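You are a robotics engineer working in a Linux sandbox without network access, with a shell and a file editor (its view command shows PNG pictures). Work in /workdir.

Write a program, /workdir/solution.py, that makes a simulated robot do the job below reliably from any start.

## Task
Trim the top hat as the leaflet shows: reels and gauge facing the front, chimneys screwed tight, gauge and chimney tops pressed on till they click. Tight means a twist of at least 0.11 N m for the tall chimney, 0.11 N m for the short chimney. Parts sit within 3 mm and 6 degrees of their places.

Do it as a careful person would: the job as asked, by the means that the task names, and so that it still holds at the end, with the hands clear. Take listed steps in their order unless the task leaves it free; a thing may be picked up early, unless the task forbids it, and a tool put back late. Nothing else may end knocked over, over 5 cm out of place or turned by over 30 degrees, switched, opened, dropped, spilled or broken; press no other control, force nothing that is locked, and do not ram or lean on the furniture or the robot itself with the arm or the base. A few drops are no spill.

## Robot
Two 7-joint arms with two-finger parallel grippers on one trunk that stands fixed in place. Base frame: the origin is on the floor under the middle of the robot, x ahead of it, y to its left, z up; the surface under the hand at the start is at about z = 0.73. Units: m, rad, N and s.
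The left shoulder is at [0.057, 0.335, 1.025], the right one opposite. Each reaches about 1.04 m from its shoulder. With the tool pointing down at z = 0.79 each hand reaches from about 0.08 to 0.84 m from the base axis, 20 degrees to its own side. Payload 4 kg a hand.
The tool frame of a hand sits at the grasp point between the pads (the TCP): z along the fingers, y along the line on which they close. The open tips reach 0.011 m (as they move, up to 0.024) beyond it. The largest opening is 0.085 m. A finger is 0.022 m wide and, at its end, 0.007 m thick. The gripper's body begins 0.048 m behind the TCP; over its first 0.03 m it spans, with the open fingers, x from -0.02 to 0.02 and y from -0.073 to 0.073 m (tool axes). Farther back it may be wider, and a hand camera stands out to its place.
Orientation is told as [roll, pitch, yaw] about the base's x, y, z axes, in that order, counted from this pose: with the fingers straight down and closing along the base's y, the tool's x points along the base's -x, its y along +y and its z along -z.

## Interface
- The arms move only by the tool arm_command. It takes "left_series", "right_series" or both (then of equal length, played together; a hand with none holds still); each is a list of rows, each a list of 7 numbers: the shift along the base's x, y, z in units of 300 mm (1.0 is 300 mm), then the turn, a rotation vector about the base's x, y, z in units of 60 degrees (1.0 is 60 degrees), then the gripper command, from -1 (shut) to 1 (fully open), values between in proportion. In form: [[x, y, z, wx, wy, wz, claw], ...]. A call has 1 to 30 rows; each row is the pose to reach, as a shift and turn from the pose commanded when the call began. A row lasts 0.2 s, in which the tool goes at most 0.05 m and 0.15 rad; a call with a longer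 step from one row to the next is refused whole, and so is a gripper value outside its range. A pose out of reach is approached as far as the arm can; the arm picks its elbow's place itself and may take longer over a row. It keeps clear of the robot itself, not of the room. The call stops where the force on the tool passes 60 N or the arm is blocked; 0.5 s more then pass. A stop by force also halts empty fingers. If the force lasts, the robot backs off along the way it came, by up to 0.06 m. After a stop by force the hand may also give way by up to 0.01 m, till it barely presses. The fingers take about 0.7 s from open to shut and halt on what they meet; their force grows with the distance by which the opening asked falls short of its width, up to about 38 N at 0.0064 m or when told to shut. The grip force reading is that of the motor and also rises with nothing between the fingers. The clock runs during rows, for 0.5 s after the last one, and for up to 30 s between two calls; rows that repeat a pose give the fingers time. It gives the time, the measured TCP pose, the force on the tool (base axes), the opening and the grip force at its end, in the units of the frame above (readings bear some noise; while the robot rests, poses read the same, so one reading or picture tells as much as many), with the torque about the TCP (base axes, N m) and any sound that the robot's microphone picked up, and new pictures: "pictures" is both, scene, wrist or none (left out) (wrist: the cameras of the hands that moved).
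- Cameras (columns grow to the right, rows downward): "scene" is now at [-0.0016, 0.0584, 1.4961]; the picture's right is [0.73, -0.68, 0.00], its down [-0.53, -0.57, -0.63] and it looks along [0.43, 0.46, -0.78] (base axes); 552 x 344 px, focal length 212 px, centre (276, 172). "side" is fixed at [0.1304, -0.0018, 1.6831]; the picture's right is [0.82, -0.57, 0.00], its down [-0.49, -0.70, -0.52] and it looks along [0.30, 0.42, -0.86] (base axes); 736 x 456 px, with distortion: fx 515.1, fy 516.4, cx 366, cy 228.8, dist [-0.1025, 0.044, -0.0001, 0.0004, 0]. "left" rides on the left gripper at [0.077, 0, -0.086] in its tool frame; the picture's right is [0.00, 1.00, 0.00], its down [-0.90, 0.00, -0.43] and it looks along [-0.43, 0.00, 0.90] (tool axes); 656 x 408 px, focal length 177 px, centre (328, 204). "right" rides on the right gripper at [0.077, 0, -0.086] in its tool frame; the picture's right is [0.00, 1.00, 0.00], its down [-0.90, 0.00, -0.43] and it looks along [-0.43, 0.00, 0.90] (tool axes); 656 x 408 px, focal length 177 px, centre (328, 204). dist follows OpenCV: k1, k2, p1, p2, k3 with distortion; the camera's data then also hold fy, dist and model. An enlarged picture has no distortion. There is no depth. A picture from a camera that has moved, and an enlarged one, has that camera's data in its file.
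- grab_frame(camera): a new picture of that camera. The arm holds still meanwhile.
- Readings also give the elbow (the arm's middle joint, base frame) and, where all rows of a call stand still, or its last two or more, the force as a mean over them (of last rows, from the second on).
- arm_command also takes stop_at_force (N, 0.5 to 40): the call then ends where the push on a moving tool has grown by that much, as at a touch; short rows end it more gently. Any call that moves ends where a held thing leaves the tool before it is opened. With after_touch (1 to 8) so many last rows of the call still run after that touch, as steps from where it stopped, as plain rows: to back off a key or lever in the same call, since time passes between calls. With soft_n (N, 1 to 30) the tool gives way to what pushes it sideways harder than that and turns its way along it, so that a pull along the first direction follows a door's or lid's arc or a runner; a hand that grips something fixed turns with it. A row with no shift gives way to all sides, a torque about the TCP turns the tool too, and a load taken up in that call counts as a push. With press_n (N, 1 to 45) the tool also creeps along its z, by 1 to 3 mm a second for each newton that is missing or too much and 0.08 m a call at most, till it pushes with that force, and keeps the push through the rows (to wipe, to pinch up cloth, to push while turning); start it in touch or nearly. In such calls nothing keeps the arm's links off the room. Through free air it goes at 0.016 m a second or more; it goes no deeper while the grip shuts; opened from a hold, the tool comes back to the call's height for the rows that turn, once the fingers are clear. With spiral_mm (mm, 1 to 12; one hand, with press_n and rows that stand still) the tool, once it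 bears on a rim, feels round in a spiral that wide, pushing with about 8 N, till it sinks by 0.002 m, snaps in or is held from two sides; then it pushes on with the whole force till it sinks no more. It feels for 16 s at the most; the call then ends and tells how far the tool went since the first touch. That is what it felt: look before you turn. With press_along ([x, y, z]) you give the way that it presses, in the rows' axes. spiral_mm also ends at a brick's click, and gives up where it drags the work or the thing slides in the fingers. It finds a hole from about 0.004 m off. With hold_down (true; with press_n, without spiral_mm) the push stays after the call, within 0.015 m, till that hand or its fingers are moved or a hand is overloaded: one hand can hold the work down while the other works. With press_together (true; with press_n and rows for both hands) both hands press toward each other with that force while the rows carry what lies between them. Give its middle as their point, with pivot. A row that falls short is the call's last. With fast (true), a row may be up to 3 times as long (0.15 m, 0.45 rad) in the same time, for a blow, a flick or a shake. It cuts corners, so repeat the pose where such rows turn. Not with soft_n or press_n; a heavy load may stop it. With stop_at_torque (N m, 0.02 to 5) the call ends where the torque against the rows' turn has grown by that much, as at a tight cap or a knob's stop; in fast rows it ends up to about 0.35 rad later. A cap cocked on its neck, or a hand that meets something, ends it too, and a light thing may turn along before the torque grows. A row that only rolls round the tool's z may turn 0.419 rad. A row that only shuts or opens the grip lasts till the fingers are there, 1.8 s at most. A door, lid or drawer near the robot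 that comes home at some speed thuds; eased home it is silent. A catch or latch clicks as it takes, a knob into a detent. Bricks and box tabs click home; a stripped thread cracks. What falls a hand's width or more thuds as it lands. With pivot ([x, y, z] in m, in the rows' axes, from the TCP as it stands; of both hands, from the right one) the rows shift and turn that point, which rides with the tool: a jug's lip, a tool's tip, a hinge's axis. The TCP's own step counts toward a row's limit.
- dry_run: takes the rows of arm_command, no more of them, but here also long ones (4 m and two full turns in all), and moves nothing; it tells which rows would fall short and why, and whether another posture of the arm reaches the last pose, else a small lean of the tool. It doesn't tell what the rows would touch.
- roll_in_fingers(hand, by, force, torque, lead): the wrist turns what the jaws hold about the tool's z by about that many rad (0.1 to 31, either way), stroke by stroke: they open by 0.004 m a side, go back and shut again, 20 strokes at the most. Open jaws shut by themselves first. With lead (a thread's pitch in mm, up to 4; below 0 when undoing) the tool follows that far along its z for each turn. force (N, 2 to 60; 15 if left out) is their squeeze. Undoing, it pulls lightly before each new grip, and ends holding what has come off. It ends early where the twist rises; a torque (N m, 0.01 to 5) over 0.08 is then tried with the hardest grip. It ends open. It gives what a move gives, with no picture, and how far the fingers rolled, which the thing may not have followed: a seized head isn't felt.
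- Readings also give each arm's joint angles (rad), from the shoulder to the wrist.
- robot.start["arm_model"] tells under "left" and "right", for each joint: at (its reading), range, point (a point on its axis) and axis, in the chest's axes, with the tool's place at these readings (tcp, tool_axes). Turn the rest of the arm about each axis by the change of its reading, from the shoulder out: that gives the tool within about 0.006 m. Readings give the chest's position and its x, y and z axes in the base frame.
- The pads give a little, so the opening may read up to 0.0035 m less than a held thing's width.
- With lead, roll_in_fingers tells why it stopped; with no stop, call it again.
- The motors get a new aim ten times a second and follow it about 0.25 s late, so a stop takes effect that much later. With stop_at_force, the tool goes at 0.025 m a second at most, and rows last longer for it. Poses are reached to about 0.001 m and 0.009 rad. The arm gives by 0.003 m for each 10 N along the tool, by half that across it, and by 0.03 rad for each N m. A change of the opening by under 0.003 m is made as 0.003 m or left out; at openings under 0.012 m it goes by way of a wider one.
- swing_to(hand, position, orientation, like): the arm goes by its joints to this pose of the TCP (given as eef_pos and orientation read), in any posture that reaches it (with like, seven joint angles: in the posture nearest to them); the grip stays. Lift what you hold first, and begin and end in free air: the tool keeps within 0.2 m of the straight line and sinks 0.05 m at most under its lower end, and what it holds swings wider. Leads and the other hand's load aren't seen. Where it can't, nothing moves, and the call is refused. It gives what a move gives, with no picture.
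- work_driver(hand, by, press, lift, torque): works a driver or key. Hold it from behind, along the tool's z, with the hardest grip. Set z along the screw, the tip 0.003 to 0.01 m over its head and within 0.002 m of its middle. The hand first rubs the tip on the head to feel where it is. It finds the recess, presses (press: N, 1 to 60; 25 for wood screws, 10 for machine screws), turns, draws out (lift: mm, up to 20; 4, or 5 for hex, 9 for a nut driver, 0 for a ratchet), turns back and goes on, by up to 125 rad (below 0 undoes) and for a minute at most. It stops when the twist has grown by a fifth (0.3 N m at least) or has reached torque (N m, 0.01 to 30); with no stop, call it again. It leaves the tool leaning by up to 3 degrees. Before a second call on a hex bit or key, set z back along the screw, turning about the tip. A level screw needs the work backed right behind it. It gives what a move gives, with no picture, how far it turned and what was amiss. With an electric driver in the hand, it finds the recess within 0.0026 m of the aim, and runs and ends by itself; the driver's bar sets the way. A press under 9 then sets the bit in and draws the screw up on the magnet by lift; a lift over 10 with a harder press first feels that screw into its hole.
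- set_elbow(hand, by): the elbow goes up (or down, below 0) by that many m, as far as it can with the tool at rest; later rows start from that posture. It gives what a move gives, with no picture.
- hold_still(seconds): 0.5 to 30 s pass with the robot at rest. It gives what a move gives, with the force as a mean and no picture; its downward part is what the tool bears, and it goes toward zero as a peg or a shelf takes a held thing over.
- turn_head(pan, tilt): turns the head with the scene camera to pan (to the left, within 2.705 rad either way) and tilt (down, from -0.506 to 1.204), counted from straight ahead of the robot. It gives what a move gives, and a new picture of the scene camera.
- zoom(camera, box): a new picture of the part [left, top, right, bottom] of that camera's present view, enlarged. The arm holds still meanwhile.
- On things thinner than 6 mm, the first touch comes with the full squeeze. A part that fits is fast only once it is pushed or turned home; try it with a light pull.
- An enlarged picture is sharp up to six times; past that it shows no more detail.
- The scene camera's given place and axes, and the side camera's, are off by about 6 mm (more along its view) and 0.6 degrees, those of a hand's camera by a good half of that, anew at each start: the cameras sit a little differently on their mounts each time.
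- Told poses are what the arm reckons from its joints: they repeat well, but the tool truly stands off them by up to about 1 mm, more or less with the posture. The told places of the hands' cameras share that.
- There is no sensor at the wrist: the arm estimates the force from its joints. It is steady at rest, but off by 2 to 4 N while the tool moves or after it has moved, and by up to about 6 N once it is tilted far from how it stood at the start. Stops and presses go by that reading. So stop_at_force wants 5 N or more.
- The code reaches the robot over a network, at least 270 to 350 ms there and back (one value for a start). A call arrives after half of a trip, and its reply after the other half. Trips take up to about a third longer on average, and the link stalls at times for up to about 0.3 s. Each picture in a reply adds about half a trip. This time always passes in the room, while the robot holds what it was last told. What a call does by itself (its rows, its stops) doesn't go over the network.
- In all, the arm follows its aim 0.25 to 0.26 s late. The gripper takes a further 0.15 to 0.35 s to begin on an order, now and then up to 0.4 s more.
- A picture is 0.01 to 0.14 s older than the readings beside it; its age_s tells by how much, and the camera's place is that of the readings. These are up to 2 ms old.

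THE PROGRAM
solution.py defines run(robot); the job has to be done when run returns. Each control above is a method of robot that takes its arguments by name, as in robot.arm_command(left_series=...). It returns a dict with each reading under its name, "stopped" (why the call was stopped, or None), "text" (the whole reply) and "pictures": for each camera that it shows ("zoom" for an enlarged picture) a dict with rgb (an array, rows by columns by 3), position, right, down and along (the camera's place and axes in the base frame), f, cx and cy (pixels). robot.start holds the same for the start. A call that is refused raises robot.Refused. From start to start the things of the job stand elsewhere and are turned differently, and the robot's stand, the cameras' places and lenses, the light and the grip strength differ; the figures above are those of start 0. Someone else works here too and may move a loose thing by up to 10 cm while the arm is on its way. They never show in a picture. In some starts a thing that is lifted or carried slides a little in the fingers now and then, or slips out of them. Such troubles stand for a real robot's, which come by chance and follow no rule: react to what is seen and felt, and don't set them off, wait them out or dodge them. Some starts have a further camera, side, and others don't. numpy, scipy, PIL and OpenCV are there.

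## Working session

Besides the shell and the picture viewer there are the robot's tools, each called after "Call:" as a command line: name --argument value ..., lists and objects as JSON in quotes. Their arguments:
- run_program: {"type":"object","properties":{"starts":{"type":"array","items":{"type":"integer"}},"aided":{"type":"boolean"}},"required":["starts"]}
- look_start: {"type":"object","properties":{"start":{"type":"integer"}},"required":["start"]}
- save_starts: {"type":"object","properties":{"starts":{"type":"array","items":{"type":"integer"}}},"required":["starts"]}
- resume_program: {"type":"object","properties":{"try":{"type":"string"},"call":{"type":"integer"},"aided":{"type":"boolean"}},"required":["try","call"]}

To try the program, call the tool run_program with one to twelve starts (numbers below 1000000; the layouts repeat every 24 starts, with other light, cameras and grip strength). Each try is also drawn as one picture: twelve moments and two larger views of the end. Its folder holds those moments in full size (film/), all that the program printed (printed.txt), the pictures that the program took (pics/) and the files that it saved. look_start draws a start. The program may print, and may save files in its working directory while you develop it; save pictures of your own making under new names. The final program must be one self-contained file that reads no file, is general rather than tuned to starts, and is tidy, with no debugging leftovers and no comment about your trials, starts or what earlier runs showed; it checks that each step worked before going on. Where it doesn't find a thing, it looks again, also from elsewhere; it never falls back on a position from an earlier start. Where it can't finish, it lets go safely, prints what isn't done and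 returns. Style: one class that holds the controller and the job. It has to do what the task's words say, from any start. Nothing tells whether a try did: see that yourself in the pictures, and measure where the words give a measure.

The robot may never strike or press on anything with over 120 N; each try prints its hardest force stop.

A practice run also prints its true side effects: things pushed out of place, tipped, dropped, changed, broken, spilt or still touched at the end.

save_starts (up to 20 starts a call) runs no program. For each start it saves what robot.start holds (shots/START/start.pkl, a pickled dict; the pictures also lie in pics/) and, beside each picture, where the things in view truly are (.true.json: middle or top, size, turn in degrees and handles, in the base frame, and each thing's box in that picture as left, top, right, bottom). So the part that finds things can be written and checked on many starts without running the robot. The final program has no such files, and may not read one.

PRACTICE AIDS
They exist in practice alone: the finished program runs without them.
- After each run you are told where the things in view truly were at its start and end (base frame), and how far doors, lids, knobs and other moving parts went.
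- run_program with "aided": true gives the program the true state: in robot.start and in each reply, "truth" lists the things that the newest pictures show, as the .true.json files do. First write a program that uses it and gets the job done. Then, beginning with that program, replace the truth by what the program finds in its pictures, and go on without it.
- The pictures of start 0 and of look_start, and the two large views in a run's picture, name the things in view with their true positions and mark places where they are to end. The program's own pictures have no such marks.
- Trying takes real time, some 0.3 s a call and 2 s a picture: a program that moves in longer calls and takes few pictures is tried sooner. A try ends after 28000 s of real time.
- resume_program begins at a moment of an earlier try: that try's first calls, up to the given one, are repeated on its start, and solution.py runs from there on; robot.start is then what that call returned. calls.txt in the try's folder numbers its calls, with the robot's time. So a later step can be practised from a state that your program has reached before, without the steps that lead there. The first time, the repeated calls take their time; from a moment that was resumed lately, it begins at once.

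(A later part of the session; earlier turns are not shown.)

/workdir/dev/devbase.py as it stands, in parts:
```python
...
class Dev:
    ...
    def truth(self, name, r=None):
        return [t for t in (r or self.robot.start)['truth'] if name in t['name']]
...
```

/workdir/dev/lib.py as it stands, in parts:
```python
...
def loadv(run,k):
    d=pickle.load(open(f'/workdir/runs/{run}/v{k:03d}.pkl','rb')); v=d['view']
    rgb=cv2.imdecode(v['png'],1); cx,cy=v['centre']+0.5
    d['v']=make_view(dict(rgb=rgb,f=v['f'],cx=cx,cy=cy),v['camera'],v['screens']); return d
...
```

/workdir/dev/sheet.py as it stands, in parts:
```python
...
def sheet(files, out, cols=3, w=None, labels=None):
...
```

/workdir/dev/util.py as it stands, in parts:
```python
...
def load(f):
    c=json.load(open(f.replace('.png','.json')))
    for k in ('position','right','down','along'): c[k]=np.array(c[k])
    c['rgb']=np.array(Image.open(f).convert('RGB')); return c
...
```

```bash
cd /workdir; sed -n 420,810p src/s7_job.py
```

```text
        with_part = others + placed(kind.solids, pose)
        room = 7 * MM
        ways = [(backed(tool, length), with_part) for length in (0, 0.015, 0.035, 0.06)]
        for way, solids in ways + [(raised(tool, height), others) for height in np.arange(0.02, entry + 0.02, 0.02)]:
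            room = clearance(apply(way, points), solids, room)
            if room < 1.2 * MM:
                return np.inf
        return (max(4.5 * MM - room, 0) / (2.5 * MM)) ** 2

    def stops(self, name):
        """Places where a part may be put down to be taken anew."""
        thing, board = self.things[name], self.things["board"].pose
        kind, others = thing.shape, self.solids(name, "board")
        size = max(np.linalg.norm(apply(rest, kind.points)[:, :2], axis=1).max() for rest in kind.rests)
        spots = np.array([(x, y, 12) for x in range(-380, 381, 20) for y in range(-120, 121, 20)]) * MM
        spots = spots[np.all(abs(spots[:, :2]) < (0.43, 0.165) - 0.7 * size, 1)]
        room = np.min([distance(solid, apply(board, spots)) for solid in others], 0) - size
        chosen = set()
        for hand, wish in itertools.product(SHOULDERS, (0.0, 1.0)):
            away = abs(np.linalg.norm((apply(board, spots) - SHOULDERS[hand])[:, :2], axis=1) - 0.48)
            way = np.linalg.norm(apply(board, spots) - thing.pose[:3, 3], axis=1)
            chosen.add(np.argmin(np.where(room > 0.01, away + wish * way - 3 * np.minimum(room, 0.05), np.inf)))
        places = [seat(kind, "board", shift(*spots[k, :2], 0) @ at(0, 0, 0, yaw) @ rest, 0)
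                  for k in chosen if room[k] > 0.01 for rest in kind.rests
                  for yaw in range(0, 1 if kind.fold > 2 and tilt(rest) < DEG else 360, 15 if kind.fold == 1 else 30)]
        for holder, stand in self.things.items():
            if stand.shape is kind.holder and clearance(apply(stand.pose, [0.03 * Z]), self.solids(name, holder)) > 5 * MM:
                places += [seat(kind, holder, at(0, 0, 0, yaw), stand.shape.solids[0].z[1] / MM)
                           for yaw in range(0, 360 // kind.fold, 15)]
        return places

    def route(self, name, places):
        """The first move of the cheapest way to bring a part to places[0], by way of the other places."""
        thing, hands, others = self.things[name], list(SHOULDERS), self.solids(name)
        kind = thing.shape
        nodes = [(thing.pose, thing.entry)] + [(self.where(place), place.entry) for place in places]
        cost = np.array([[self.ease(hand, kind, *node) for hand in hands] for node in nodes], np.float32)
        if places[0].carrier != "board":
            cost[1, [hand not in self.calibrated for hand in hands]] = np.inf
        checked, best = np.zeros(cost.shape, bool), cost.min(-1)
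        while chain := cheapest_chain(best.reshape(len(nodes), -1)):
            grips = [(node, *np.unravel_index(hold, best.shape[1:])) for start, end, hold in chain for node in (start, end)]
            grips = [(*grip, cost[grip].argmin()) for grip in grips]
            unchecked = [grip for grip in grips if not checked[grip]]
            if not unchecked:
                (_, hand, k, twin), (end, _, _, end_twin) = grips[:2]
                return Record(hand=hands[hand], grasp=kind.grasps[k, twin], width=kind.widths[k], place=places[end - 1],
                              goal=nodes[end][0] @ kind.grasps[k, end_twin])
            for grip in unchecked:
                node, _, k, twin = grip
                extra = self.crowding(kind, *nodes[node], nodes[node][0] @ kind.grasps[k, twin], kind.widths[k], others)
                cost[node, :, k, twin] += extra
                checked[node, :, k, twin] = True
                best[node, :, k] = cost[node, :, k].min(-1)
                if extra > 0:
                    break
        return None

    def plan(self, name):
        move = self.route(name, [LEAFLET[name]]) or self.route(name, [LEAFLET[name], *self.stops(name)])
        if not move:
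            raise Trouble(f"no way to bring the {name} to its place")
        return move

    # ------------------------------------------------------------ handling

    def standoff(self, kind, grasp):
        """How far back along the fingers the hand is clear of a part."""
        q = apply(inverse(grasp), kind.points)
        return np.clip(0.04 - q[np.hypot(q[:, 0], q[:, 1]) < 0.03, 2].min(), 0.035, 0.09)

    def take_hold(self, name, hand, grasp, width):
        """Looks at a part from close by and shuts the fingers on it; False if it has been moved."""
        thing = self.things[name]
        self.use(hand)
        self.opening[hand] = width + 2 * GAP
        planned, standoff = thing.pose @ grasp, self.standoff(thing.shape, grasp)
        self.travel(within_reach(hand, backed(planned, standoff)))
        if not self.locate(name, self.look_at(name, 0.03), 0.025, 15 * DEG):
            if name not in self.on_hat:
                self.mistakes.append((thing.shape, apply(thing.pose, thing.shape.mark)))
                self.forget(name, planned[:3, 3])
            raise Trouble(f"the {name} isn't where it was")
        tool = thing.pose @ grasp
        move, spin = difference(planned, tool)
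        if np.linalg.norm(move) > 6 * MM or np.linalg.norm(spin) > 6 * DEG:
            return False
        self.move(within_reach(hand, backed(tool, standoff - 0.008)))
        self.move(tool, 0.05, stop_at_force=12)
        if self.near(tool, 2.5 * MM, 0.05):
            felt = self.grip(0)
            if max(width - 4 * MM, 0.3 * width) < felt < width + 2.5 * MM:
                return True
        self.let_go(width, standoff)
        raise Trouble(f"the fingers didn't get hold of the {name}")

    def let_go(self, width, standoff):
        self.held = None
        self.grip(width + 2 * GAP)
        self.move(within_reach(self.hand, backed(self.tool(), standoff)), 0.1)

    def pick(self, name, move):
        if not self.take_hold(name, move.hand, move.grasp, move.width):
            return False
        thing = self.things[name]
        pose = inverse(self.tool()) @ thing.pose
        pose[1, 3] = inverse(move.grasp)[1, 3]
        self.held = Record(name=name, pose=pose, width=move.width, handle=12 * MM * Z)
        self.move(raised(self.tool(), thing.entry + 0.012), 0.06)
        return True

    def goal(self, place, like):
        """The tool's pose that puts the held part at its place, turned much like the one given."""
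        held, pose, others = self.held, self.where(place), self.solids(self.held.name)
        tools = pose @ place.shape.twins @ inverse(held.pose)
        cost = strain(self.hand, tools) + [8 * np.linalg.norm(difference(like, tool)[1]) for tool in tools]
        points = hand_points(round(held.width / MM) + 4, 4 * MM)
        for k in np.argsort(cost):
            if np.isfinite(cost[k]) and clearance(apply(tools[k], points), others) > 0:
                return tools[k]
        raise Trouble(f"the {held.name} sits badly in the fingers")

    def take_aim(self, place, goal):
        """Hovers where the camera sees the place past the held part, and measures both."""
        carrier, points, others = self.things[place.carrier], self.body(), self.solids(self.held.name)
        target = self.where(place)
        reach = np.hypot(*place.shape.points[:, :2].T).max() + 0.012
        marks = skin([solid for solid in placed(carrier.shape.solids, carrier.pose) if solid.stuff], 4 * MM)
        marks = marks[(np.hypot(*(marks - target[:3, 3])[:, :2].T) < reach) & (marks[:, 2] > target[2, 3])]
        load = hand_solids(round(self.held.width / MM)) + placed(place.shape.solids, self.held.pose)

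        def merit(pose):
            free = np.isfinite(strain(self.hand, pose)) and clearance(apply(pose, points), others) > 0.008
            covered = hidden(placed(load, pose), marks, (pose @ CAMERA)[:3, 3]).mean() if len(marks) else 0
            return 5 * free - covered - 3 * np.linalg.norm(pose[:3, 3] - goal[:3, 3])

        shifts = [np.zeros(3)] + [polar(r, angle)[:3, 3] for r in (25, 50, 80) for angle in range(0, 360, 45)]
        self.travel(max((within_reach(self.hand, shift(way + (place.entry + height) * Z) @ goal)
                         for way in shifts for height in (0.02, 0.04)), key=merit))
        self.look_in_hand()
        if place.carrier != "board":
            view = self.picture(marks, 0.05)
            if not self.locate(place.carrier, view):
                raise Trouble(f"the {place.carrier} isn't where it was")

    def put(self, place, goal):
        """Slides the held part onto its place, feeling round if it lands beside it."""
        for attempt, offset in enumerate(FEELING):
            if attempt in (0, 1, 5):
                self.take_aim(place, self.goal(place, goal))
            goal = shift(offset) @ self.goal(place, goal)
            above = raised(goal, place.entry + 6 * MM)
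            self.travel(above)
            self.move(raised(goal, -1.5 * MM), 0.02, stop_at_force=9)
            if not place.entry or self.tool()[2, 3] - goal[2, 3] < max(0.3 * place.entry, 7.5 * MM * bool(place.joint)):
                return goal
            self.move(raised(above, 4 * MM), 0.06)
        raise Trouble(f"the {self.held.name} won't go onto its place")

    def heard(self, word):
        return word in self.reply["text"]

    def press(self, goal):
        """Pushes the held part down, harder each time, till it clicks."""
        for force in (8, 8, 8, 8, 8):
            if self.heard("click"):
                return
            self.move(raised(self.tool(), -0.006), 0.008, stop_at_force=force)

    def check(self, name):
        """Looks whether a part that was let go sits at its place; if so it now belongs to the hat."""
        place, thing = LEAFLET[name], self.things[name]
        view = self.look_at(name, 0.04)
        self.locate(place.carrier, view, 0.006, 3 * DEG)
        target = self.where(place)
        poses = [raised(target, height) for height in np.arange(0, place.entry + 0.004, 0.004)]
        pose, share = track([view], thing.shape.solids, poses, 0.006, 1.5 * MM, LYING_ANYHOW, self.solids(name, "board"))
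        if share < SEEN:
            self.forget(name, target[:3, 3])
            raise Trouble(f"the {name} isn't on the hat")
        thing.pose, thing.entry = pose, place.entry
        off, twist = pose[:3, 3] - target[:3, 3], wrap(heading(pose) - heading(target)) * (thing.shape.fold <= 2)
        if np.hypot(*off[:2]) > 4 * MM or off[2] > (8 if place.joint == "screw" else 4) * MM or abs(twist) > 4 * DEG:
            raise Trouble(f"the {name} doesn't sit right")
        thing.pose = flat_pose(*pose[:2, 3], target[2, 3], heading(pose)) if thing.shape.fold == 1 else target
        if place.joint == "screw":
            thing.pose, self.turns[name] = raised(target, PITCH * THREAD_TURNS), 0.0
        self.on_hat.append(name)

    def strokes(self, name):
        """The hand, first grasp, width and sweep of the best clockwise strokes round a chimney."""
        kind, pose, others = self.things[name].shape, self.where(LEAFLET[name]), self.solids(name)
        cost = np.array([self.ease(hand, kind, pose, 0.0) for hand in self.calibrated])
        checked = np.zeros(cost.shape[1:], bool)
        while True:
            sums = np.cumsum([np.roll(cost, k, -1) for k in range(15)], 0)
            merit = np.array([sums[count] / (count + 1) + 12 / count for count in range(3, 15)])
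            if np.isinf(merit.min()):
                raise Trouble(f"no room to turn the {name}")
            count, hand, k, first = np.unravel_index(merit.argmin(), merit.shape)
            twins = (first - np.arange(count + 4)) % kind.fold
            if checked[k, twins].all():
                return self.calibrated[hand], kind.grasps[k, first], kind.widths[k], (count + 3) * 2 * np.pi / kind.fold
            for twin in twins[~checked[k, twins]]:
                cost[:, k, twin] += self.crowding(kind, pose, 0.0, pose @ kind.grasps[k, twin], kind.widths[k], others)
                checked[k, twin] = True

    def hat_turn(self, axis):
        """Looks how far the hat has turned clockwise round a stud since it was last seen."""
        before = heading(self.things["hat"].pose)
        if not self.locate("plate", self.look_at("plate", 0.03), 0.006, 50 * DEG, axis):
            raise Trouble("the plate can't be made out")
        return wrap(before - heading(self.things["hat"].pose))

    def screw(self, name):
        """Screws a chimney down till the whole hat turns with it, then on against a light press.

        The hat's own friction on the board takes more than the twist asked for, and the press adds to it.
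        """
        thing = self.things[name]
        hand, grasp, width, sweep = self.strokes(name)
        if not self.take_hold(name, hand, grasp, width):
            return
        start, axis, dragged = thing.pose @ grasp, thing.pose[:3, 3], 0.0

        def stroke(angle, sink):
            return [raised(turn(-Z * angle * share, axis) @ start, -sink * share)
                    for share in np.linspace(0, 1, int(angle / 0.1) + 2)]

        while dragged < 5 * DEG:
            if self.turns[name] > THREAD_TURNS + 2:
                self.let_go(width, self.standoff(thing.shape, grasp))
                raise Trouble(f"the {name} doesn't get tight")
            angle = np.clip((THREAD_TURNS - 0.15 - self.turns[name]) * 2 * np.pi, 30 * DEG, sweep)
            sink = PITCH * np.clip(THREAD_TURNS - self.turns[name], 0, angle / (2 * np.pi))
            self.play(paced(stroke(angle, sink), 0.2, 0.66))
            self.turns[name] += angle / (2 * np.pi)
            self.grip(width + 2 * GAP)
            start, thing.pose = raised(start, -sink), raised(thing.pose, -sink)
            if self.turns[name] > THREAD_TURNS - 0.5:
                dragged += self.hat_turn(axis)
            self.play(paced(stroke(angle, 0)[::-1], 0.2, 0.66))
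            self.mind_elbow(angle / 2)
            self.grip(0)
        start = raised(start, -2 * MM)
        self.move(start, 0.02)
        self.play(paced(stroke(35 * DEG, 0), 0.2, 0.5))
        self.let_go(width, self.standoff(thing.shape, grasp))
        self.hat_turn(axis)
        thing.pose = self.where(LEAFLET[name])
        self.tight.append(name)

    def working_pose(self):
        """The hat's pose nearest to its home at which the places that are still empty are in reach."""
        hat, loose = self.things["hat"].pose, self.solids("board", *self.on_hat)
        places = [place for name, place in LEAFLET.items() if name not in self.on_hat]
        way = unit((SHOULDERS[self.nearest_hand(hat[:3, 3])] - hat[:3, 3]) * (1, 1, 0))
        brim = skin(HAT.solids[:1], 0.01)

        def burden(length, yaw):
            pose = shift(way * length) @ self.home @ at(0, 0, 0, yaw)
            step, others = pose @ inverse(hat), self.solids(*self.on_hat)
            others += placed([solid for name in self.on_hat for solid in
                              placed(self.things[name].shape.solids, self.things[name].pose)], step)
            if length and clearance(apply(pose, brim), loose) < 5 * MM:
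                return np.inf, pose
            worst = max(self.easiest(place.shape, step @ self.where(place), place.entry, others) for place in places)
            return worst + 40 * length + yaw / 12, pose

        return min(itertools.starmap(burden, itertools.product((0, 0.02, 0.04), (0, 12, 24))), key=lambda pair: pair[0])[1]

    def easiest(self, kind, pose, entry, others):
        """The least that it costs to hold a part at a pose."""
        cost = np.min([self.ease(hand, kind, pose, entry) for hand in self.calibrated], 0)
        least = np.inf
        for k, twin in zip(*np.unravel_index(np.argsort(cost, None), cost.shape)):
            if cost[k, twin] >= least:
                break
            tool = pose @ kind.grasps[k, twin]
            least = min(least, cost[k, twin] + self.crowding(kind, pose, entry, tool, kind.widths[k], others))
        return least

    def hat_is_at(self, pose):
        move, spin = difference(self.things["hat"].pose, pose)
        return np.linalg.norm(move) < 0.01 and np.linalg.norm(spin) < 4 * DEG

    def slide_hat(self, pose, name):
        """Slides the hat to a pose by one of the parts that are fast on it."""
        if self.hat_is_at(pose):
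            return
        thing, others = self.things[name], self.solids(name)
        kind, step = thing.shape, pose @ inverse(self.things["hat"].pose)
        cost = np.array([self.ease(hand, kind, thing.pose, 0) + self.ease(hand, kind, step @ thing.pose, 0)
                         for hand in self.calibrated])
        for hand, k, twin in zip(*np.unravel_index(np.argsort(cost, None), cost.shape)):
            grasp, width = kind.grasps[k, twin], kind.widths[k]
            if np.isinf(cost[hand, k, twin]):
                raise Trouble("no way to slide the hat")
            if self.crowding(kind, thing.pose, 0, thing.pose @ grasp, width, others) < 0.5:
                break
        if self.take_hold(name, self.calibrated[hand], grasp, width):
            start = self.tool()
            self.move(raised(step @ start, 1 * MM), 0.04, stop_at_force=15)
            self.update(name, flat_pose(*(self.tool() @ inverse(start) @ thing.pose)[:2, 3], thing.pose[2, 3],
                                        heading(self.tool() @ inverse(start) @ thing.pose)))
            self.let_go(width, self.standoff(kind, grasp))
            self.locate("plate", self.look_at("plate", 0.03), 0.012, 12 * DEG)

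    # ------------------------------------------------------------ the job

    def put_away(self):
        """Sets down whatever is still held, where there is room."""
        held = self.held
        thing = self.things[held.name]
        for place in sorted(self.stops(held.name), key=lambda place: tilt(place.pose)):
            try:
                goal = self.goal(place, self.tool())
            except Trouble:
                continue
            self.put(place, goal)
            thing.pose, thing.entry = self.where(place), place.entry
            break
        self.let_go(held.width, self.standoff(thing.shape, inverse(held.pose)))

    def bring(self, name):
        """Makes one move with a part: to its place, or to a stop on the way there."""
        if name not in self.things:
            self.survey([name])
        move = self.plan(name)
        if not self.pick(name, move):
            return
        goal = self.put(move.place, move.goal)
        if move.place.joint == "click":
            self.press(goal)
        thing, grasp = self.things[name], inverse(self.held.pose)
        thing.pose, thing.entry = self.where(move.place), move.place.entry
        self.let_go(move.width, self.standoff(thing.shape, grasp))
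        if move.place is LEAFLET[name]:
            self.check(name)

    def persist(self, step, done, tries):
        """Repeats a step till it is done, recovering from what goes wrong."""
        trouble = Trouble("too many tries")
        for _ in range(tries):
            try:
                if self.held:
                    self.put_away()
                step()
            except Trouble as error:
                trouble = error
                print("trying again:", error)
            if done():
                return
        raise trouble

    def get_ready(self):
        self.find_hat()
        for hand in sorted(SHOULDERS, key=lambda hand: hand != self.hand):
            if hand == self.hand or np.linalg.norm(self.things["hat"].pose[:2, 3] - SHOULDERS[hand][:2]) < 0.87:
                self.use(hand)
                self.calibrate()
            if "leaflet" not in self.things:
                self.find_card()
        self.things["board"].pose = self.things["hat"].pose
        self.survey(list(LEAFLET))

    def run(self):
        self.get_ready()
        for name, place in LEAFLET.items():
            self.persist(lambda: self.bring(name), lambda: name in self.on_hat, 10)
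            if name == "plate":
                self.home = self.things["hat"].pose
            if place.joint == "screw":
                self.persist(lambda: self.screw(name), lambda: name in self.tight, 4)
            if name == "ball":
                pose = self.working_pose()
                self.persist(lambda: self.slide_hat(pose, "plate"), lambda: self.hat_is_at(pose), 3)
        self.persist(lambda: self.slide_hat(self.home, "short chimney"), lambda: self.hat_is_at(self.home), 3)
        self.park()


def run(robot):
    HatTrimmer(robot).run()
```

```bash
cd /workdir; cat dev/lib.py dev/truth.py dev/log.py dev/x2.py dev/h5.py
```

```text
import sys,glob,pickle,time,json
sys.path.insert(0,'/workdir/dev')
for _f in sorted(glob.glob('/workdir/src/s*.py')): exec(compile(open(_f).read(),_f,'exec'))
from sheet import sheet
from util import load
np.set_printoptions(suppress=True,precision=4,linewidth=160)
def draw(view, items, scale=1, gamma=0.8):
    im=(255*(np.clip(view.rgb,0,255)/255)**gamma).astype(np.uint8)
    im=cv2.resize(im,None,fx=scale,fy=scale,interpolation=cv2.INTER_CUBIC)
    for solids,pose in items:
        P,px,n=seen_edges(view,solids,pose,4)
        for q in px[inside(view,px,0)]:
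            x,y=((q+0.5)*scale).astype(int); im[y:y+max(1,scale//2+1),x:x+max(1,scale//2+1)]=(0,255,0)
    return im
def loadv(run,k):
    d=pickle.load(open(f'/workdir/runs/{run}/v{k:03d}.pkl','rb')); v=d['view']
    rgb=cv2.imdecode(v['png'],1); cx,cy=v['centre']+0.5
    d['v']=make_view(dict(rgb=rgb,f=v['f'],cx=cx,cy=cy),v['camera'],v['screens']); return d
def rounds(run):
    import re
    return [(int(a),int(b),h) for a,b,h in re.findall(r'round (\d+) (\d+) (\w+)',logof(run))]

import os
def logof(run):
    f=f'/workdir/runs/{run}/log.txt'; return open(f if os.path.exists(f) else f'/workdir/runs/{run}/printed.txt').read()
def crop(v,pt,half,items,size=200):
    c=project(v,pt); r=half*v.f/np.linalg.norm(pt-v.camera[:3,3])*1.15; k=size/2/r
    im=cv2.warpAffine(v.rgb,np.array([[k,0,size/2-k*c[0]],[0,k,size/2-k*c[1]]]),(size,size),flags=cv2.INTER_CUBIC)
    for solids,pose in items:
        for q in seen_edges(v,solids,pose,5/k)[1]:
            x,y=((q-c)*k+size/2).round().astype(int)
            if 0<=x<size and 0<=y<size: im[y:y+1+size//300,x:x+1+size//300]=(0,255,255)
    return im
NAMES={'hat':'felt top hat','band':'leather hatband','plate':'crown plate','cone':'cone cowl','ball':'ball whistle','gauge':'steam gauge','board':'grey project board'}
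def true_of(T,name,near=None):
    key=NAMES.get(name, 'copper feather' if name.endswith(' feather') else name.replace(' reel',' thread reel'))
    c=[t for t in T if t['name']==key]
    if near is not None and c: return min(c,key=lambda t:np.linalg.norm(np.array(t['centre'])-near))
    return c[0] if c else None
def centre_of(name,kind,pose):
    if name=='hat': return apply(pose,(0,0,0.055))
    if name=='band': return apply(pose,(0,-0.0148,0.017))
    return apply(pose,(kind.points.min(0)+kind.points.max(0))/2*(0,0,1))
def versus(T,name,kind,pose):
    if name in('board','leaflet') or 'holder' in name: return ''
    c=centre_of(name,kind,pose); t=true_of(T,name,c)
    if t is None: return 'notruth'
    d=(c-t['centre'])*1e3
    s='d(%.1f %.1f %.1f)'%tuple(d)+' tilt %.0f/%d'%(tilt(pose)/DEG,t['tilt'])
    if kind.fold<=2: s+=' dyaw %.1f'%(wrap((heading(pose)-t['yaw']*DEG)*kind.fold)/kind.fold/DEG)
    return s


# ================================================================ dev logging
import pickle, time, re
def pack(view):
    d={k:v for k,v in vars(view).items() if k in('camera','f','centre','screens')}
    d['png']=cv2.imencode('.png',view.rgb)[1]; return d
class Dev(HatTrimmer):
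    def __init__(s,robot):
        super().__init__(robot); s.T=list(robot.start.get('truth') or []); s.n=0; s.ncall=0; s.fresh=[]; s.t0=time.time()
    def say(s,*a): print('[%d|%.0f]'%(s.ncall,s.reply['time']),*a,file=open('log.txt','a'))
    def call(s,name,**a):
        s.ncall+=1; r=super().call(name,**a)
        if r.get('truth') is not None and name in('zoom','grab_frame'):
            s.fresh=list(r['truth']); names={t['name'] for t in s.fresh}
            s.T=s.fresh+[t for t in s.T if t['name'] not in names or ('feather' in t['name'] and not any(np.linalg.norm(np.subtract(t['centre'],o['centre']))<.02 for o in s.fresh))]
        extra=[l for l in r['text'].split('\n') if re.search('sound|heard|click|thud|crack|reach',l,re.I)]
        if name=='swing_to': s.say('swing',s.hand,np.round(r[s.hand+'_joint angles'],2),'psi %.0f'%(s.swivel()/DEG))
        if r.get('stopped') or extra or 'stop_at_force' in a:
            s.say('   ',name,'stopped:',r.get('stopped'),'F',np.round(r.get(s.hand+'_wrist_force',0),1),extra or '')
        return r
    def picture(s,points,margin):
        v=super().picture(points,margin); s.n+=1
        pickle.dump(dict(view=pack(v),tool=s.tool(),hand=s.hand,width=s.width(),mount=s.mount[s.hand],truth=s.fresh,allT=s.T,call=s.ncall,
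             by=[f.f_code.co_name for f,_ in __import__('traceback').walk_stack(None)][:5],on_hat=list(s.on_hat),
             things={k:(t.pose,t.entry) for k,t in s.things.items()},held=s.held and dict(vars(s.held))),open('v%03d.pkl'%s.n,'wb'))
        return v
    def vs(s,name):
        t=s.things.get(name); return versus(s.T,name,t.shape,t.pose) if t and s.T else ''
    def calibrate(s):
        m=s.mount[s.hand]; super().calibrate(); d,w=difference(m,s.mount[s.hand])
        s.say('calibrated',s.hand,s.calibrated,np.round(d*1e3,1),np.round(w/DEG,2),s.vs('hat'))
    def find_hat(s):
        super().find_hat(); s.say('hat',s.vs('hat'))
    def survey(s,names):
        try: super().survey(names)
        finally:
            for k in s.things:
                if k in names: s.say('  found',k,s.vs(k))
    def locate(s,name,view,*a,**k):
        before=s.things[name].pose; ok=super().locate(name,view,*a,**k); d,w=difference(before,s.things[name].pose)
        s.say('  locate v%d'%s.n,name,ok,'%.2f'%LAST[0],'moved',np.round(d*1e3,1),'%.1f'%(np.linalg.norm(w)/DEG),'err',s.vs(name)); return ok
    def look_in_hand(s):
        before=s.held.pose; super().look_in_hand(); d,w=difference(before,s.held.pose); h=s.held
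        s.say('  inhand v%d'%s.n,'%.2f'%LAST[0],'moved',np.round(d*1e3,1),np.round(w/DEG,1),'err',versus(s.T,h.name,s.things[h.name].shape,s.tool()@h.pose) if s.T else '')
    def plan(s,name):
        t0=time.time(); m=super().plan(name); lean=lambda T:np.arccos(min(1,-T[2,2]))/DEG; P=s.things[name].pose@m.grasp
        s.say('PLAN',name,m.hand,'lean %.0f/%.0f'%(lean(P),lean(m.goal)),'w %.1f'%(m.width*1e3),'' if m.place is LEAFLET[name] else '(stop)','%.1fs'%(time.time()-t0)); return m
    def grip(s,opening):
        w=super().grip(opening)
        if not opening: s.say('  grip %.1f'%(w*1e3))
        return w
    def put(s,place,goal):
        g=super().put(place,goal); s.say('  put: above goal',np.round((s.tool()-g)[:3,3]*1e3,1)); return g
    def check(s,name):
        try: super().check(name)
        finally: s.say('  check v%d'%s.n,name,name in s.on_hat,'%.2f'%LAST[0],s.vs(name),s.seated(name))
    def seated(s,name):
        h=true_of(s.T,'hat'); 
        if h is None or name not in s.things: return ''
        H=flat_pose(*h['centre'][:2],BOARD_TOP,h['yaw']*DEG); t=true_of(s.T,name,s.things[name].pose[:3,3])
        return t and 'TRUE in hat %s foot %.0f yaw %.0f tilt %d'%(np.round(apply(inverse(H),t['centre'])*1e3,1),(t['foot_top_z'][0]-BOARD_TOP)*1e3,wrap((t['yaw']-h['yaw'])*DEG)/DEG,t['tilt'])
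    def hat_turn(s,axis):
        a=super().hat_turn(axis); s.say('  hat turned %.1f'%(a/DEG),s.turns); return a
LAST=[0]
_fit_edges=fit_edges
def fit_edges(*a,**k):
    r=_fit_edges(*a,**k); LAST[0]=r[1]; return r
def run(robot):
    Dev(robot).run()
class Dev2(Dev):
    def find_card(s):
        super().find_card(); r=inverse(s.things['hat'].pose)@s.things['leaflet'].pose; s.say('card v%d %.2f'%(s.n,LAST[0]),np.round(r[:2,3]*1e3),'%.1f'%(heading(r)/DEG))
    def look_over(s,eyes,spots):
        n=s.n; r=super().look_over(eyes,spots); s.say('round',n+1,s.n,s.hand); return r
    def look_closely(s,spot):
        n=s.n; r=super().look_closely(spot); s.say('close',n+1,s.n,np.round(apply(inverse(s.things['board'].pose),spot)*1e3),s.missing()); return r
    def accept(s,views,sight,least):
        old=set(s.things); super().accept(views,sight,least)
        for k in s.things:
            if k not in old: s.things[k].share=max(x[0] for x in sight if x[2] is s.things[k].pose)
    def survey(s,names):
        try: HatTrimmer.survey(s,names)
        finally:
            s.say('missing',s.missing()); ok=[]
            for k,v in s.things.items():
                if k in names:
                    c=centre_of(k,v.shape,v.pose); t=true_of(s.T,k,c)
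                    if t is None or np.linalg.norm(c-t['centre'])>0.003 or abs(tilt(v.pose)/DEG-t['tilt'])>4 or (v.shape.fold<=2 and abs(wrap((heading(v.pose)-t['yaw']*DEG)*v.shape.fold))>12*DEG): s.say('  found',k,s.vs(k),'%.2f'%v.share)
                    else: ok.append('%s %.2f'%(k[:3]+k[-1],v.share))
            s.say('  ok',*ok)
def run(robot):
    b=Dev2(robot); b.get_ready()
exec(open('/workdir/dev/lib.py').read()); exec(open('/workdir/dev/truth.py').read())
RUN={1:'020_start1',3:'020_start3',4:'019_start4',5:'020_start5',6:'019_start6',9:'020_start9',11:'019_start11'}
def true_things(T):
    out=[]
    for t in T:
        nm=[k for k in LEAFLET if true_of([t],k)]
        if nm and t['tilt']<1:
            k=LEAFLET[nm[0]].shape; p=flat_pose(*t['centre'][:2],t['foot_top_z'][0],t['yaw']*DEG)
            out.append((nm[0],k,p@at(0,14.8) if nm[0]=='band' else p))
    return out
if __name__=='__main__':
  for n,run in RUN.items():
    RR=rounds(run); T=loadv(run,RR[-1][1])['allT']; st=pickle.load(open(f'shots/{n}/start.pkl','rb'))
    TT=true_things(T); solids=[s for nm,k,p in TT if any(k is q for q in(REEL,PLATE,SHORT,TALL)) for s in placed(k.solids,p)]
    D=[loadv(run,i) for a,z,h in RR[:1]+RR[3:4] for i in range(a,z+1)]; D=[d for d in D if d['hand']==D[0]['hand']]
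    D=[d for d in D if inside(d['v'],seen_edges(d['v'],solids,np.eye(4),4)[1],45).sum()>80]
    m=D[0]['mount']
    x,sh=fit_edges([d['v'] for d in D],solids,lambda x:(shift(x[6:]),[d['tool']@nudge(m,x[:6]) for d in D]),[4*MM]*3+[.5*DEG]*3+[.7*MM]*3,reaches=(9,6,4,2.5,1.5,1.5,1.5))
    print(n,D[0]['hand'],len(D),'share %.2f'%sh,'mount err',np.round(x[:3]*1e3,1),np.round(x[3:6]/DEG,2),'world',np.round(x[6:]*1e3,1))
```

```bash
cd /workdir; cat dev/h6.py dev/h7.py dev/mock.py; ls runs | tail -20; ls runs/022_start9 | head -50; cat runs/022_start9/log.txt
```

```text
exec(open('/workdir/dev/h5.py').read().split("if __name__")[0])
OPP=np.array([[1,1,1],[1,-1,0],[1,1,-2]],np.float32); OPP/=np.linalg.norm(OPP,axis=1,keepdims=True)
def variant(k1,k2,cb,nz,floor=2e-5,off=30):
    global make_view
    def make_view(picture,camera,screens=()):
        rgb=picture['rgb']; L=np.log(rgb.astype(np.float32)+off)@(OPP*np.float32([[1],[k1],[k2]])).T
        smooth=np.dstack([cv2.GaussianBlur(L[...,0],(0,0),0.9),cv2.GaussianBlur(L[...,1:],(0,0),cb)])
        gx, gy = (cv2.Sobel(smooth, cv2.CV_32F, *order, scale=1 / 8) for order in ((1, 0), (0, 1)))
        xx, yy, xy = (np.sum(product, 2) for product in (gx * gx, gy * gy, gx * gy))
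        noise = max(float(np.percentile(xx + yy, 40)), floor)*nz
        gradient = np.dstack([xx - yy, 2 * xy, xx + yy])
        return Record(rgb=rgb, camera=camera, f=picture["f"], centre=np.array([picture["cx"], picture["cy"]]) - 0.5,
                  size=np.array(rgb.shape[1::-1]), screens=screens, gradient=gradient, noise=noise, smaller={},
                  grain=gradient[..., :2] / (gradient[..., 2:] + 12 * noise))
for v in [(1,1,.9,1),(1,1,.9,.3),(3,2,1.3,1),(3,2,1.3,.3),(5,3,1.6,.3)]:
  variant(*v); res={}; noise=[]; false={}
  for n,run in RUN.items():
    RR=rounds(run); T=loadv(run,RR[-1][1])['allT']; TT=true_things(T)
    V=[loadv(run,i)['v'] for a,z,h in RR[:1] for i in range(a,z+1)]; noise.append(np.median([x.noise for x in V]))
    hat=placed(HAT.solids,loadv(run,RR[0][0])['things']['hat'][0])
    for nm,k,p in TT:
        if nm=='band': continue
        W=[w for w in V if inside(w,project(w,apply(p,k.mark)),30)]
        if not W: continue
        scr=hat+[s for a,b,c in TT if c is not p for s in placed(b.solids,c)]
        solids=k.solids+(HOLDERS[k.holder].solids if k.holder else [])
        q,sh=fit_pose(W,solids,p,LYING_FLAT,scr); res.setdefault('reel' if k is REEL else nm,[]).append(sh)
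        if k is BALL: res.setdefault('ballS',[]).append(search(W,solids,[p],grid(.004,.002),.002,scr).max())
    H=loadv(run,RR[0][0])['things']['hat'][0]; rng=np.random.default_rng(n)
    for i in range(25):
        spot=apply(H,np.array([rng.uniform(.15,.47),rng.uniform(-.2,.25),0]))
        if min(np.linalg.norm((spot-p[:3,3])[:2])-.04*(k is PLATE) for a,k,p in TT)<.04: continue
        W=[w for w in V if inside(w,project(w,spot),30)]
        if not W: continue
        scr=hat+[s for a,b,c in TT for s in placed(b.solids,c)]; o=grid(.014,.002)
        for nm,k in (('ball',BALL),('cone',CONE)):
            sc=search(W,k.solids,[shift(spot)],o,.002,scr)[0]
            false.setdefault(nm,[]).append(fit_pose(W,k.solids,shift(spot+o[sc.argmax()]),LYING_FLAT,scr)[1]); false.setdefault(nm+'S',[]).append(sc.max())
  print(v,np.round(np.array(noise)*1e5,1))
  print('   true',{k:np.round(np.sort(x)[[0,1,len(x)//2]],2).tolist() for k,x in res.items()})
  print('   false',{k:np.round(np.sort(x)[[-1,-2,-5,len(x)//2]],2).tolist() for k,x in false.items()},flush=True)
exec(open('/workdir/dev/h5.py').read().split("if __name__")[0])
def crop(v,pt,half,items,size=200):
    c=project(v,pt); r=half*v.f/np.linalg.norm(pt-v.camera[:3,3])*1.15; k=size/2/r
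    im=cv2.warpAffine(v.rgb,np.array([[k,0,size/2-k*c[0]],[0,k,size/2-k*c[1]]]),(size,size),flags=cv2.INTER_CUBIC)
    for solids,pose in items:
        for q in seen_edges(v,solids,pose,3)[1]:
            x,y=((q-c)*k+size/2).round().astype(int)
            if 0<=x<size and 0<=y<size: im[y,x]=(255,0,0)
    return im
if __name__=='__main__':
  ims=[]; name=sys.argv[1]; half=float(sys.argv[2])
  for n,run in RUN.items():
    RR=rounds(run); T=loadv(run,RR[-1][1])['allT']; TT=true_things(T)
    V=[loadv(run,i)['v'] for a,z,h in RR for i in range(a,z+1)]
    for nm,k,p in TT:
        if nm==name:
            pt=apply(p,k.mark); W=[w for w in V if inside(w,project(w,pt),30)]
            W=sorted({w.camera[:3,3].round(2).tobytes():w for w in sorted(W,key=lambda w:w.f)}.values(),key=lambda w:-w.f/np.linalg.norm(pt-w.camera[:3,3]))[:4]
            ims+=[crop(w,pt,half,[(k.solids,fit_pose([w],k.solids,p,LYING_FLAT/3)[0])]) for w in W]
  sheet(ims[:24],'dev/a.png',8)
exec(open('/workdir/dev/lib.py').read()); exec(open('/workdir/dev/truth.py').read())
class R:
    class Refused(Exception): pass
def from_truth(t,kind,name):
    c=np.array(t['centre'])
    if t['tilt']<15:
        p=flat_pose(*c[:2],t['foot_top_z'][0] if t['tilt']<1 else 0.739,t['yaw']*DEG)
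        return p@at(0,14.8) if name=='band' else p
    rest=min(kind.rests,key=lambda r:abs(tilt(r)/DEG-t['tilt']))
    return flat_pose(*c[:2],0.73 if c[2]<0.745 and name=='cone' else 0.739,t['yaw']*DEG+YAW)@rest
class Mock(HatTrimmer):
    def __init__(s,n):
        r=R(); r.start=pickle.load(open(f'shots/{n}/start.pkl','rb')); super().__init__(r); s.reply=dict(r.start); s.clock=0; s.pics=0; s.log=[]
        s.T=[]
        for f in glob.glob(f'shots/{n}/pics/*.true.json'):
            T=json.load(open(f)); T=T if isinstance(T,list) else T['things']
            s.T+=[t for t in T if not any(t['centre']==o['centre'] for o in s.T)]
        s.want=0
    def call(s,name,**a):
        if name=='arm_command':
            rows=np.array(a[s.hand+'_series']); T0=s.tool(); prev=T0
            for r in rows:
                T=nudge(T0,np.r_[r[:3]*0.3,r[3:6]*60*DEG]); d,w=difference(prev,T); prev=T
                assert np.linalg.norm(d)<0.05 and np.linalg.norm(w)<0.15,(d,w)
                st=arm_state(s.hand,T)
                if st[0]>0.733 or st[0]<0.24 or st[1]>2.1 or abs(st[2])>2.95: s.log.append('!reach%s'%np.round(st,3))
            s.clock+=0.2*len(rows)+0.85
            s.reply[s.hand+'_eef_pos']=T[:3,3]; s.reply[s.hand+'_orientation']=Rotation.from_matrix((T@FINGERS_DOWN)[:3,:3]).as_euler('xyz')
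            s.reply[s.hand+'_gripper_width']=s.opening[s.hand] or s.want
            j=[0]*7; j[6]=arm_state(s.hand,T)[2]*(1 if s.hand=='left' else -1); s.reply[s.hand+'_joint angles']=j; s.reply['text']='click'
        return s.reply
    def swivel(s): return SWIVEL
    def working_pose(s):
        t0=time.time(); p=super().working_pose(); d,w=difference(s.home,p); s.log.append('hat %.0f %.0f %.0fs'%(np.linalg.norm(d)*1e3,w[2]/DEG,time.time()-t0)); return p
    def picture(s,*a): s.pics+=1; return Record()
    def locate(s,*a,**k): return True
    def look_in_hand(s): s.pics+=1
    def take_hold(s,name,hand,grasp,width): s.want=width; return super().take_hold(name,hand,grasp,width)
    def hat_turn(s,axis): s.pics+=1; return 10*DEG if list(s.turns.values())[-1]>3.1 else 0
    def check(s,name):
        s.on_hat.append(name); s.pics+=1
        if LEAFLET[name].joint=='screw': s.turns[name]=0.; s.things[name].pose=raised(s.things[name].pose,PITCH*THREAD_TURNS)
    def find_hat(s):
        t=true_of(s.T,'hat'); H=flat_pose(*t['centre'][:2],BOARD_TOP,t['yaw']*DEG); top=apply(H,0.09*Z)
        s.use(s.nearest_hand(top)); s.view_from(top+0.12*s.toward_arm(top)+0.3*Z,top)
        s.note('hat',HAT,H); s.note('board',BOARD,H)
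    def calibrate(s):
        global fit_edges; fit_edges=lambda v,*a,**k:(np.zeros(12),1.0); super().calibrate()
    def identify(s,views,spots):
        if len(spots)==3: return
        F=[t for t in s.T if 'feather' in t['name']]
        for name,p in LEAFLET.items():
            t=F.pop() if 'feather' in name else true_of(s.T,name)
            s.note(name,p.shape,from_truth(t,p.shape,name))
            if p.shape.holder and t['tilt']<5:
                s.things[name].entry=HOLDERS[p.shape.holder].solids[0].z[1]; s.note(p.shape.holder+' %d'%len(s.things),HOLDERS[p.shape.holder],s.things[name].pose)
    def plan(s,name):
        t0=time.time(); m=super().plan(name); lean=lambda T:np.arccos(min(1,-T[2,2]))/DEG; P=s.things[name].pose@m.grasp
        s.log.append('%s:%s %.0f/%.0f%s%s%s'%(name[:3]+name[-1],m.hand[0],lean(P),lean(m.goal),'v'*bool(min(P[2,0],m.goal[2,0])<-0.1),'' if m.place is LEAFLET[name] else '(stop)',' %.0fs'%(time.time()-t0) if time.time()-t0>1.5 else '')); return m
    def strokes(s,name):
        t0=time.time(); r=super().strokes(name); s.log.append('screw:%s %.0f sw%.0f %.0fs'%(r[0][0],np.arccos(min(1,-r[1][2,2]))/DEG,r[3]/DEG,time.time()-t0)); return r
YAW=0
if __name__=='__main__':
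  for n in map(int,sys.argv[1:]):
    m=Mock(n); t0=time.time()
    try: m.run()
    except Trouble as e: m.log.append('FAIL '+str(e))
    print(n,'cpu %.0f sim %.0f pics %d'%(time.time()-t0,m.clock,m.pics),', '.join(m.log),flush=True)
016_start6
017_start6
018_start6
019_start11
019_start3
019_start4
019_start6
020_start1
020_start3
020_start5
020_start9
021_start9
022_start0
022_start10
022_start11
022_start2
022_start4
022_start7
022_start8
022_start9
calls.txt
film
film.png
pics
printed.txt
solution.py
v001.pkl
v002.pkl
v003.pkl
v004.pkl
v005.pkl
v006.pkl
v007.pkl
v008.pkl
v009.pkl
v010.pkl
v011.pkl
v012.pkl
v013.pkl
v014.pkl
v015.pkl
v016.pkl
v017.pkl
v018.pkl
v019.pkl
v020.pkl
v021.pkl
v022.pkl
v023.pkl
v024.pkl
v025.pkl
v026.pkl
v027.pkl
v028.pkl
v029.pkl
v030.pkl
v031.pkl
v032.pkl
v033.pkl
v034.pkl
v035.pklcat: runs/022_start9/log.txt: No such file or directory
```

```bash
cd /workdir; cat runs/022_start9/printed.txt | head -40; cat > dev/c1.py <<'E'
exec(open('/workdir/dev/lib.py').read()); exec(open('/workdir/dev/truth.py').read())
ims=[]
for n in (0,2,9,11):
    st=pickle.load(open(f'shots/{n}/start.pkl','rb'))
    ims.append(cv2.resize(st['pictures']['scene']['rgb'],None,fx=1.5,fy=1.5,interpolation=cv2.INTER_CUBIC))
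sheet(ims,'dev/a.png',2)
E
OMP_NUM_THREADS=1 python3 dev/c1.py; cat dev/sheet.py; python3 -c "
import json,glob
T=json.load(open('/workdir/shots/9/pics/000_scene.true.json')); T=T if isinstance(T,list) else T['things']
for t in T:
    if 'leaf' in t['name'] or 'hat' in t['name']: print(t)"
```

```text
[1|9] swing right [-1.85  0.48 -1.85  1.67  0.46  1.61  0.04] psi 44
[2|16] swing left [-1.84  0.48 -1.85  1.68  0.46  1.61  0.04] psi 43
[4|18] hat d(-5.3 -0.7 -0.0) tilt 0/0 dyaw -1.6
[12|36] calibrated left ['left'] [ 2.6 -1.8 -7.8] [0.09 0.45 0.06] d(-0.3 0.3 -0.0) tilt 0/0 dyaw -0.6
[14|39] card v5 0.44 [-32. 262.] -1.1
[29|56] round 6 17 left
[33|97] round 18 19 left
[41|115] round 20 25 left
[43|130] swing left [-1.85  0.48 -1.85  1.68  0.46  1.6   0.05] psi 43
[49|138] round 26 29 left
[57|153] round 30 35 left
[57|153] missing ['cone']
[57|153]   ok rigr 0.67 lefr 0.69 plae 0.84 gaue 0.58 shoy 0.75 taly 0.77 purl 0.65 redl 0.69 blul 0.63 yell 0.65 grel 0.64 ball 0.67 band 0.75
Traceback (most recent call last):
  File "solution.py", line 1764, in run
    b=Dev2(robot); b.get_ready()
                   ~~~~~~~~~~~^^
  File "solution.py", line 1635, in get_ready
    self.survey(list(LEAFLET))
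    ~~~~~~~~~~~^^^^^^^^^^^^^^^
  File "solution.py", line 1754, in survey
    try: HatTrimmer.survey(s,names)
         ~~~~~~~~~~~~~~~~~^^^^^^^^^
  File "solution.py", line 1216, in survey
    raise Trouble("not seen anywhere: " + ", ".join(name for name in names if name not in self.things))
<run_path>.Trouble: not seen anywhere: cone
import sys
from PIL import Image, ImageDraw
def sheet(files, out, cols=3, w=None, labels=None):
    ims=[Image.open(f).convert('RGB') if isinstance(f,str) else Image.fromarray(f) for f in files]
    if w: ims=[i.resize((w,int(i.height*w/i.width)),Image.LANCZOS) for i in ims]
    W=max(i.width for i in ims);H=max(i.height for i in ims)
    rows=(len(ims)+cols-1)//cols
    S=Image.new('RGB',(W*cols,H*rows))
    for k,i in enumerate(ims):
        S.paste(i,((k%cols)*W,(k//cols)*H))
        lab=labels[k] if labels else (files[k][-30:] if isinstance(files[k],str) else str(k))
        ImageDraw.Draw(S).text(((k%cols)*W+3,(k//cols)*H+3),lab,fill=(0,255,255))
    S.save(out)
if __name__=='__main__':
    sheet(sys.argv[4:],sys.argv[1],int(sys.argv[2]),int(sys.argv[3]) or None)
{'name': 'felt top hat', 'centre': [0.437, 0.493, 0.794], 'size': [0.28, 0.28, 0.11], 'yaw': -90.0, 'tilt': 0, 'foot_top_z': [0.739, 0.849], 'box': [217, 128, 274, 195]}
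{'name': 'leather hatband', 'centre': [0.451, 0.768, 0.756], 'size': [0.197, 0.215, 0.034], 'yaw': 177.0, 'tilt': 0, 'foot_top_z': [0.739, 0.773]}
```

View /workdir/dev/a.png

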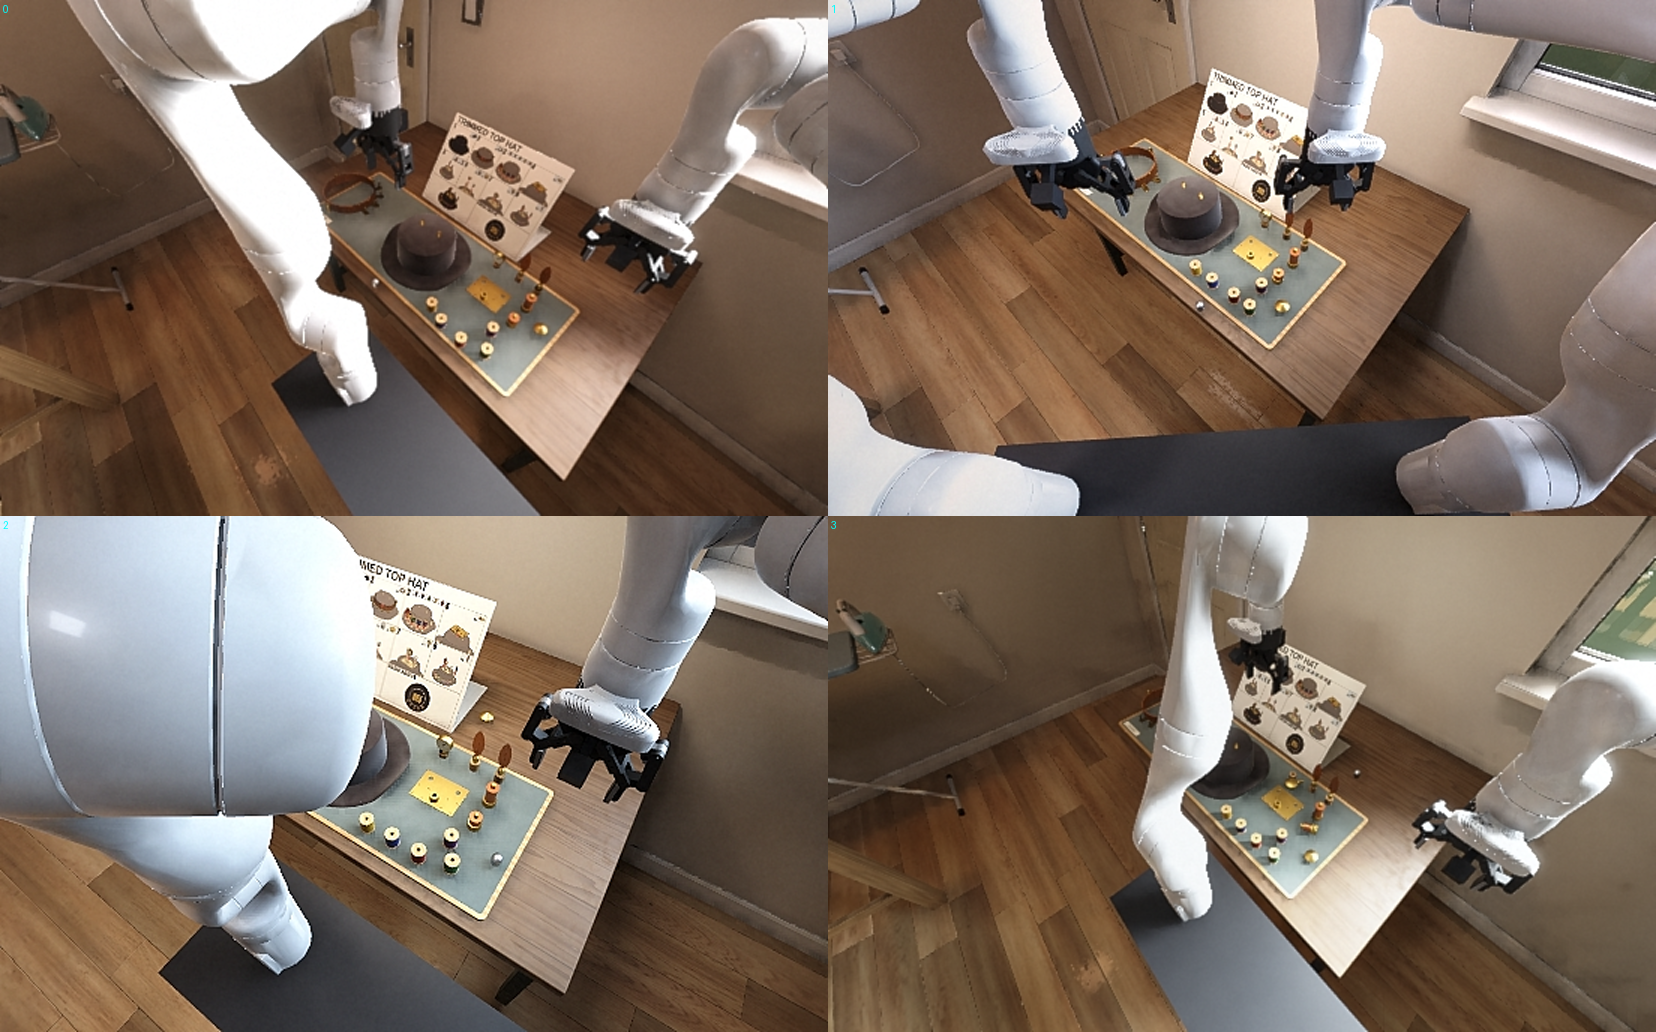

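```bash
cd /workdir; python3 -c "
import json,glob
for n in (0,9,11):
  for f in sorted(glob.glob('/workdir/shots/%d/pics/*.true.json'%n))[:3]:
    T=json.load(open(f)); T=T if isinstance(T,list) else T['things']
    print(n,f[-22:],[t['name'] for t in T if not any(k in t['name'] for k in ('reel','chimney','feather','cone','ball','gauge','plate','band'))])
"; cat > dev/c2.py <<'E'
exec(open('/workdir/dev/lib.py').read()); exec(open('/workdir/dev/truth.py').read())
ims=[]
for n in (0,2,4,7,8,9,10,11):
    run=f'022_start{n}'
    for k in range(1,9):
        d=loadv(run,k)
        if 'find_card' in d['by']:
            ims.append(d['v'].rgb); print(n,k,[t for t in d['allT'] if 'hat' not in t['name'] and t['size'][2]>0.2]); break
sheet(ims,'dev/a.png',3,520)
E
OMP_NUM_THREADS=1 python3 dev/c2.py
```

```text
0 ics/000_left.true.json ['felt top hat', 'grey project board']
0 cs/000_right.true.json ['felt top hat', 'grey project board']
0 cs/000_scene.true.json ['felt top hat', 'grey project board']
9 ics/000_left.true.json ['felt top hat', 'grey project board']
9 cs/000_right.true.json ['felt top hat', 'grey project board']
9 cs/000_scene.true.json ['felt top hat', 'grey project board']
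11 ics/000_left.true.json ['felt top hat', 'top hat leaflet']
11 cs/000_right.true.json ['felt top hat', 'top hat leaflet']
11 cs/000_scene.true.json ['felt top hat', 'top hat leaflet']Traceback (most recent call last):
  File "/workdir/dev/c2.py", line 9, in <module>
    sheet(ims,'dev/a.png',3,520)
    ~~~~~^^^^^^^^^^^^^^^^^^^^^^^
  File "/workdir/dev/sheet.py", line 6, in sheet
    W=max(i.width for i in ims);H=max(i.height for i in ims)
ValueError: max() iterable argument is empty
```

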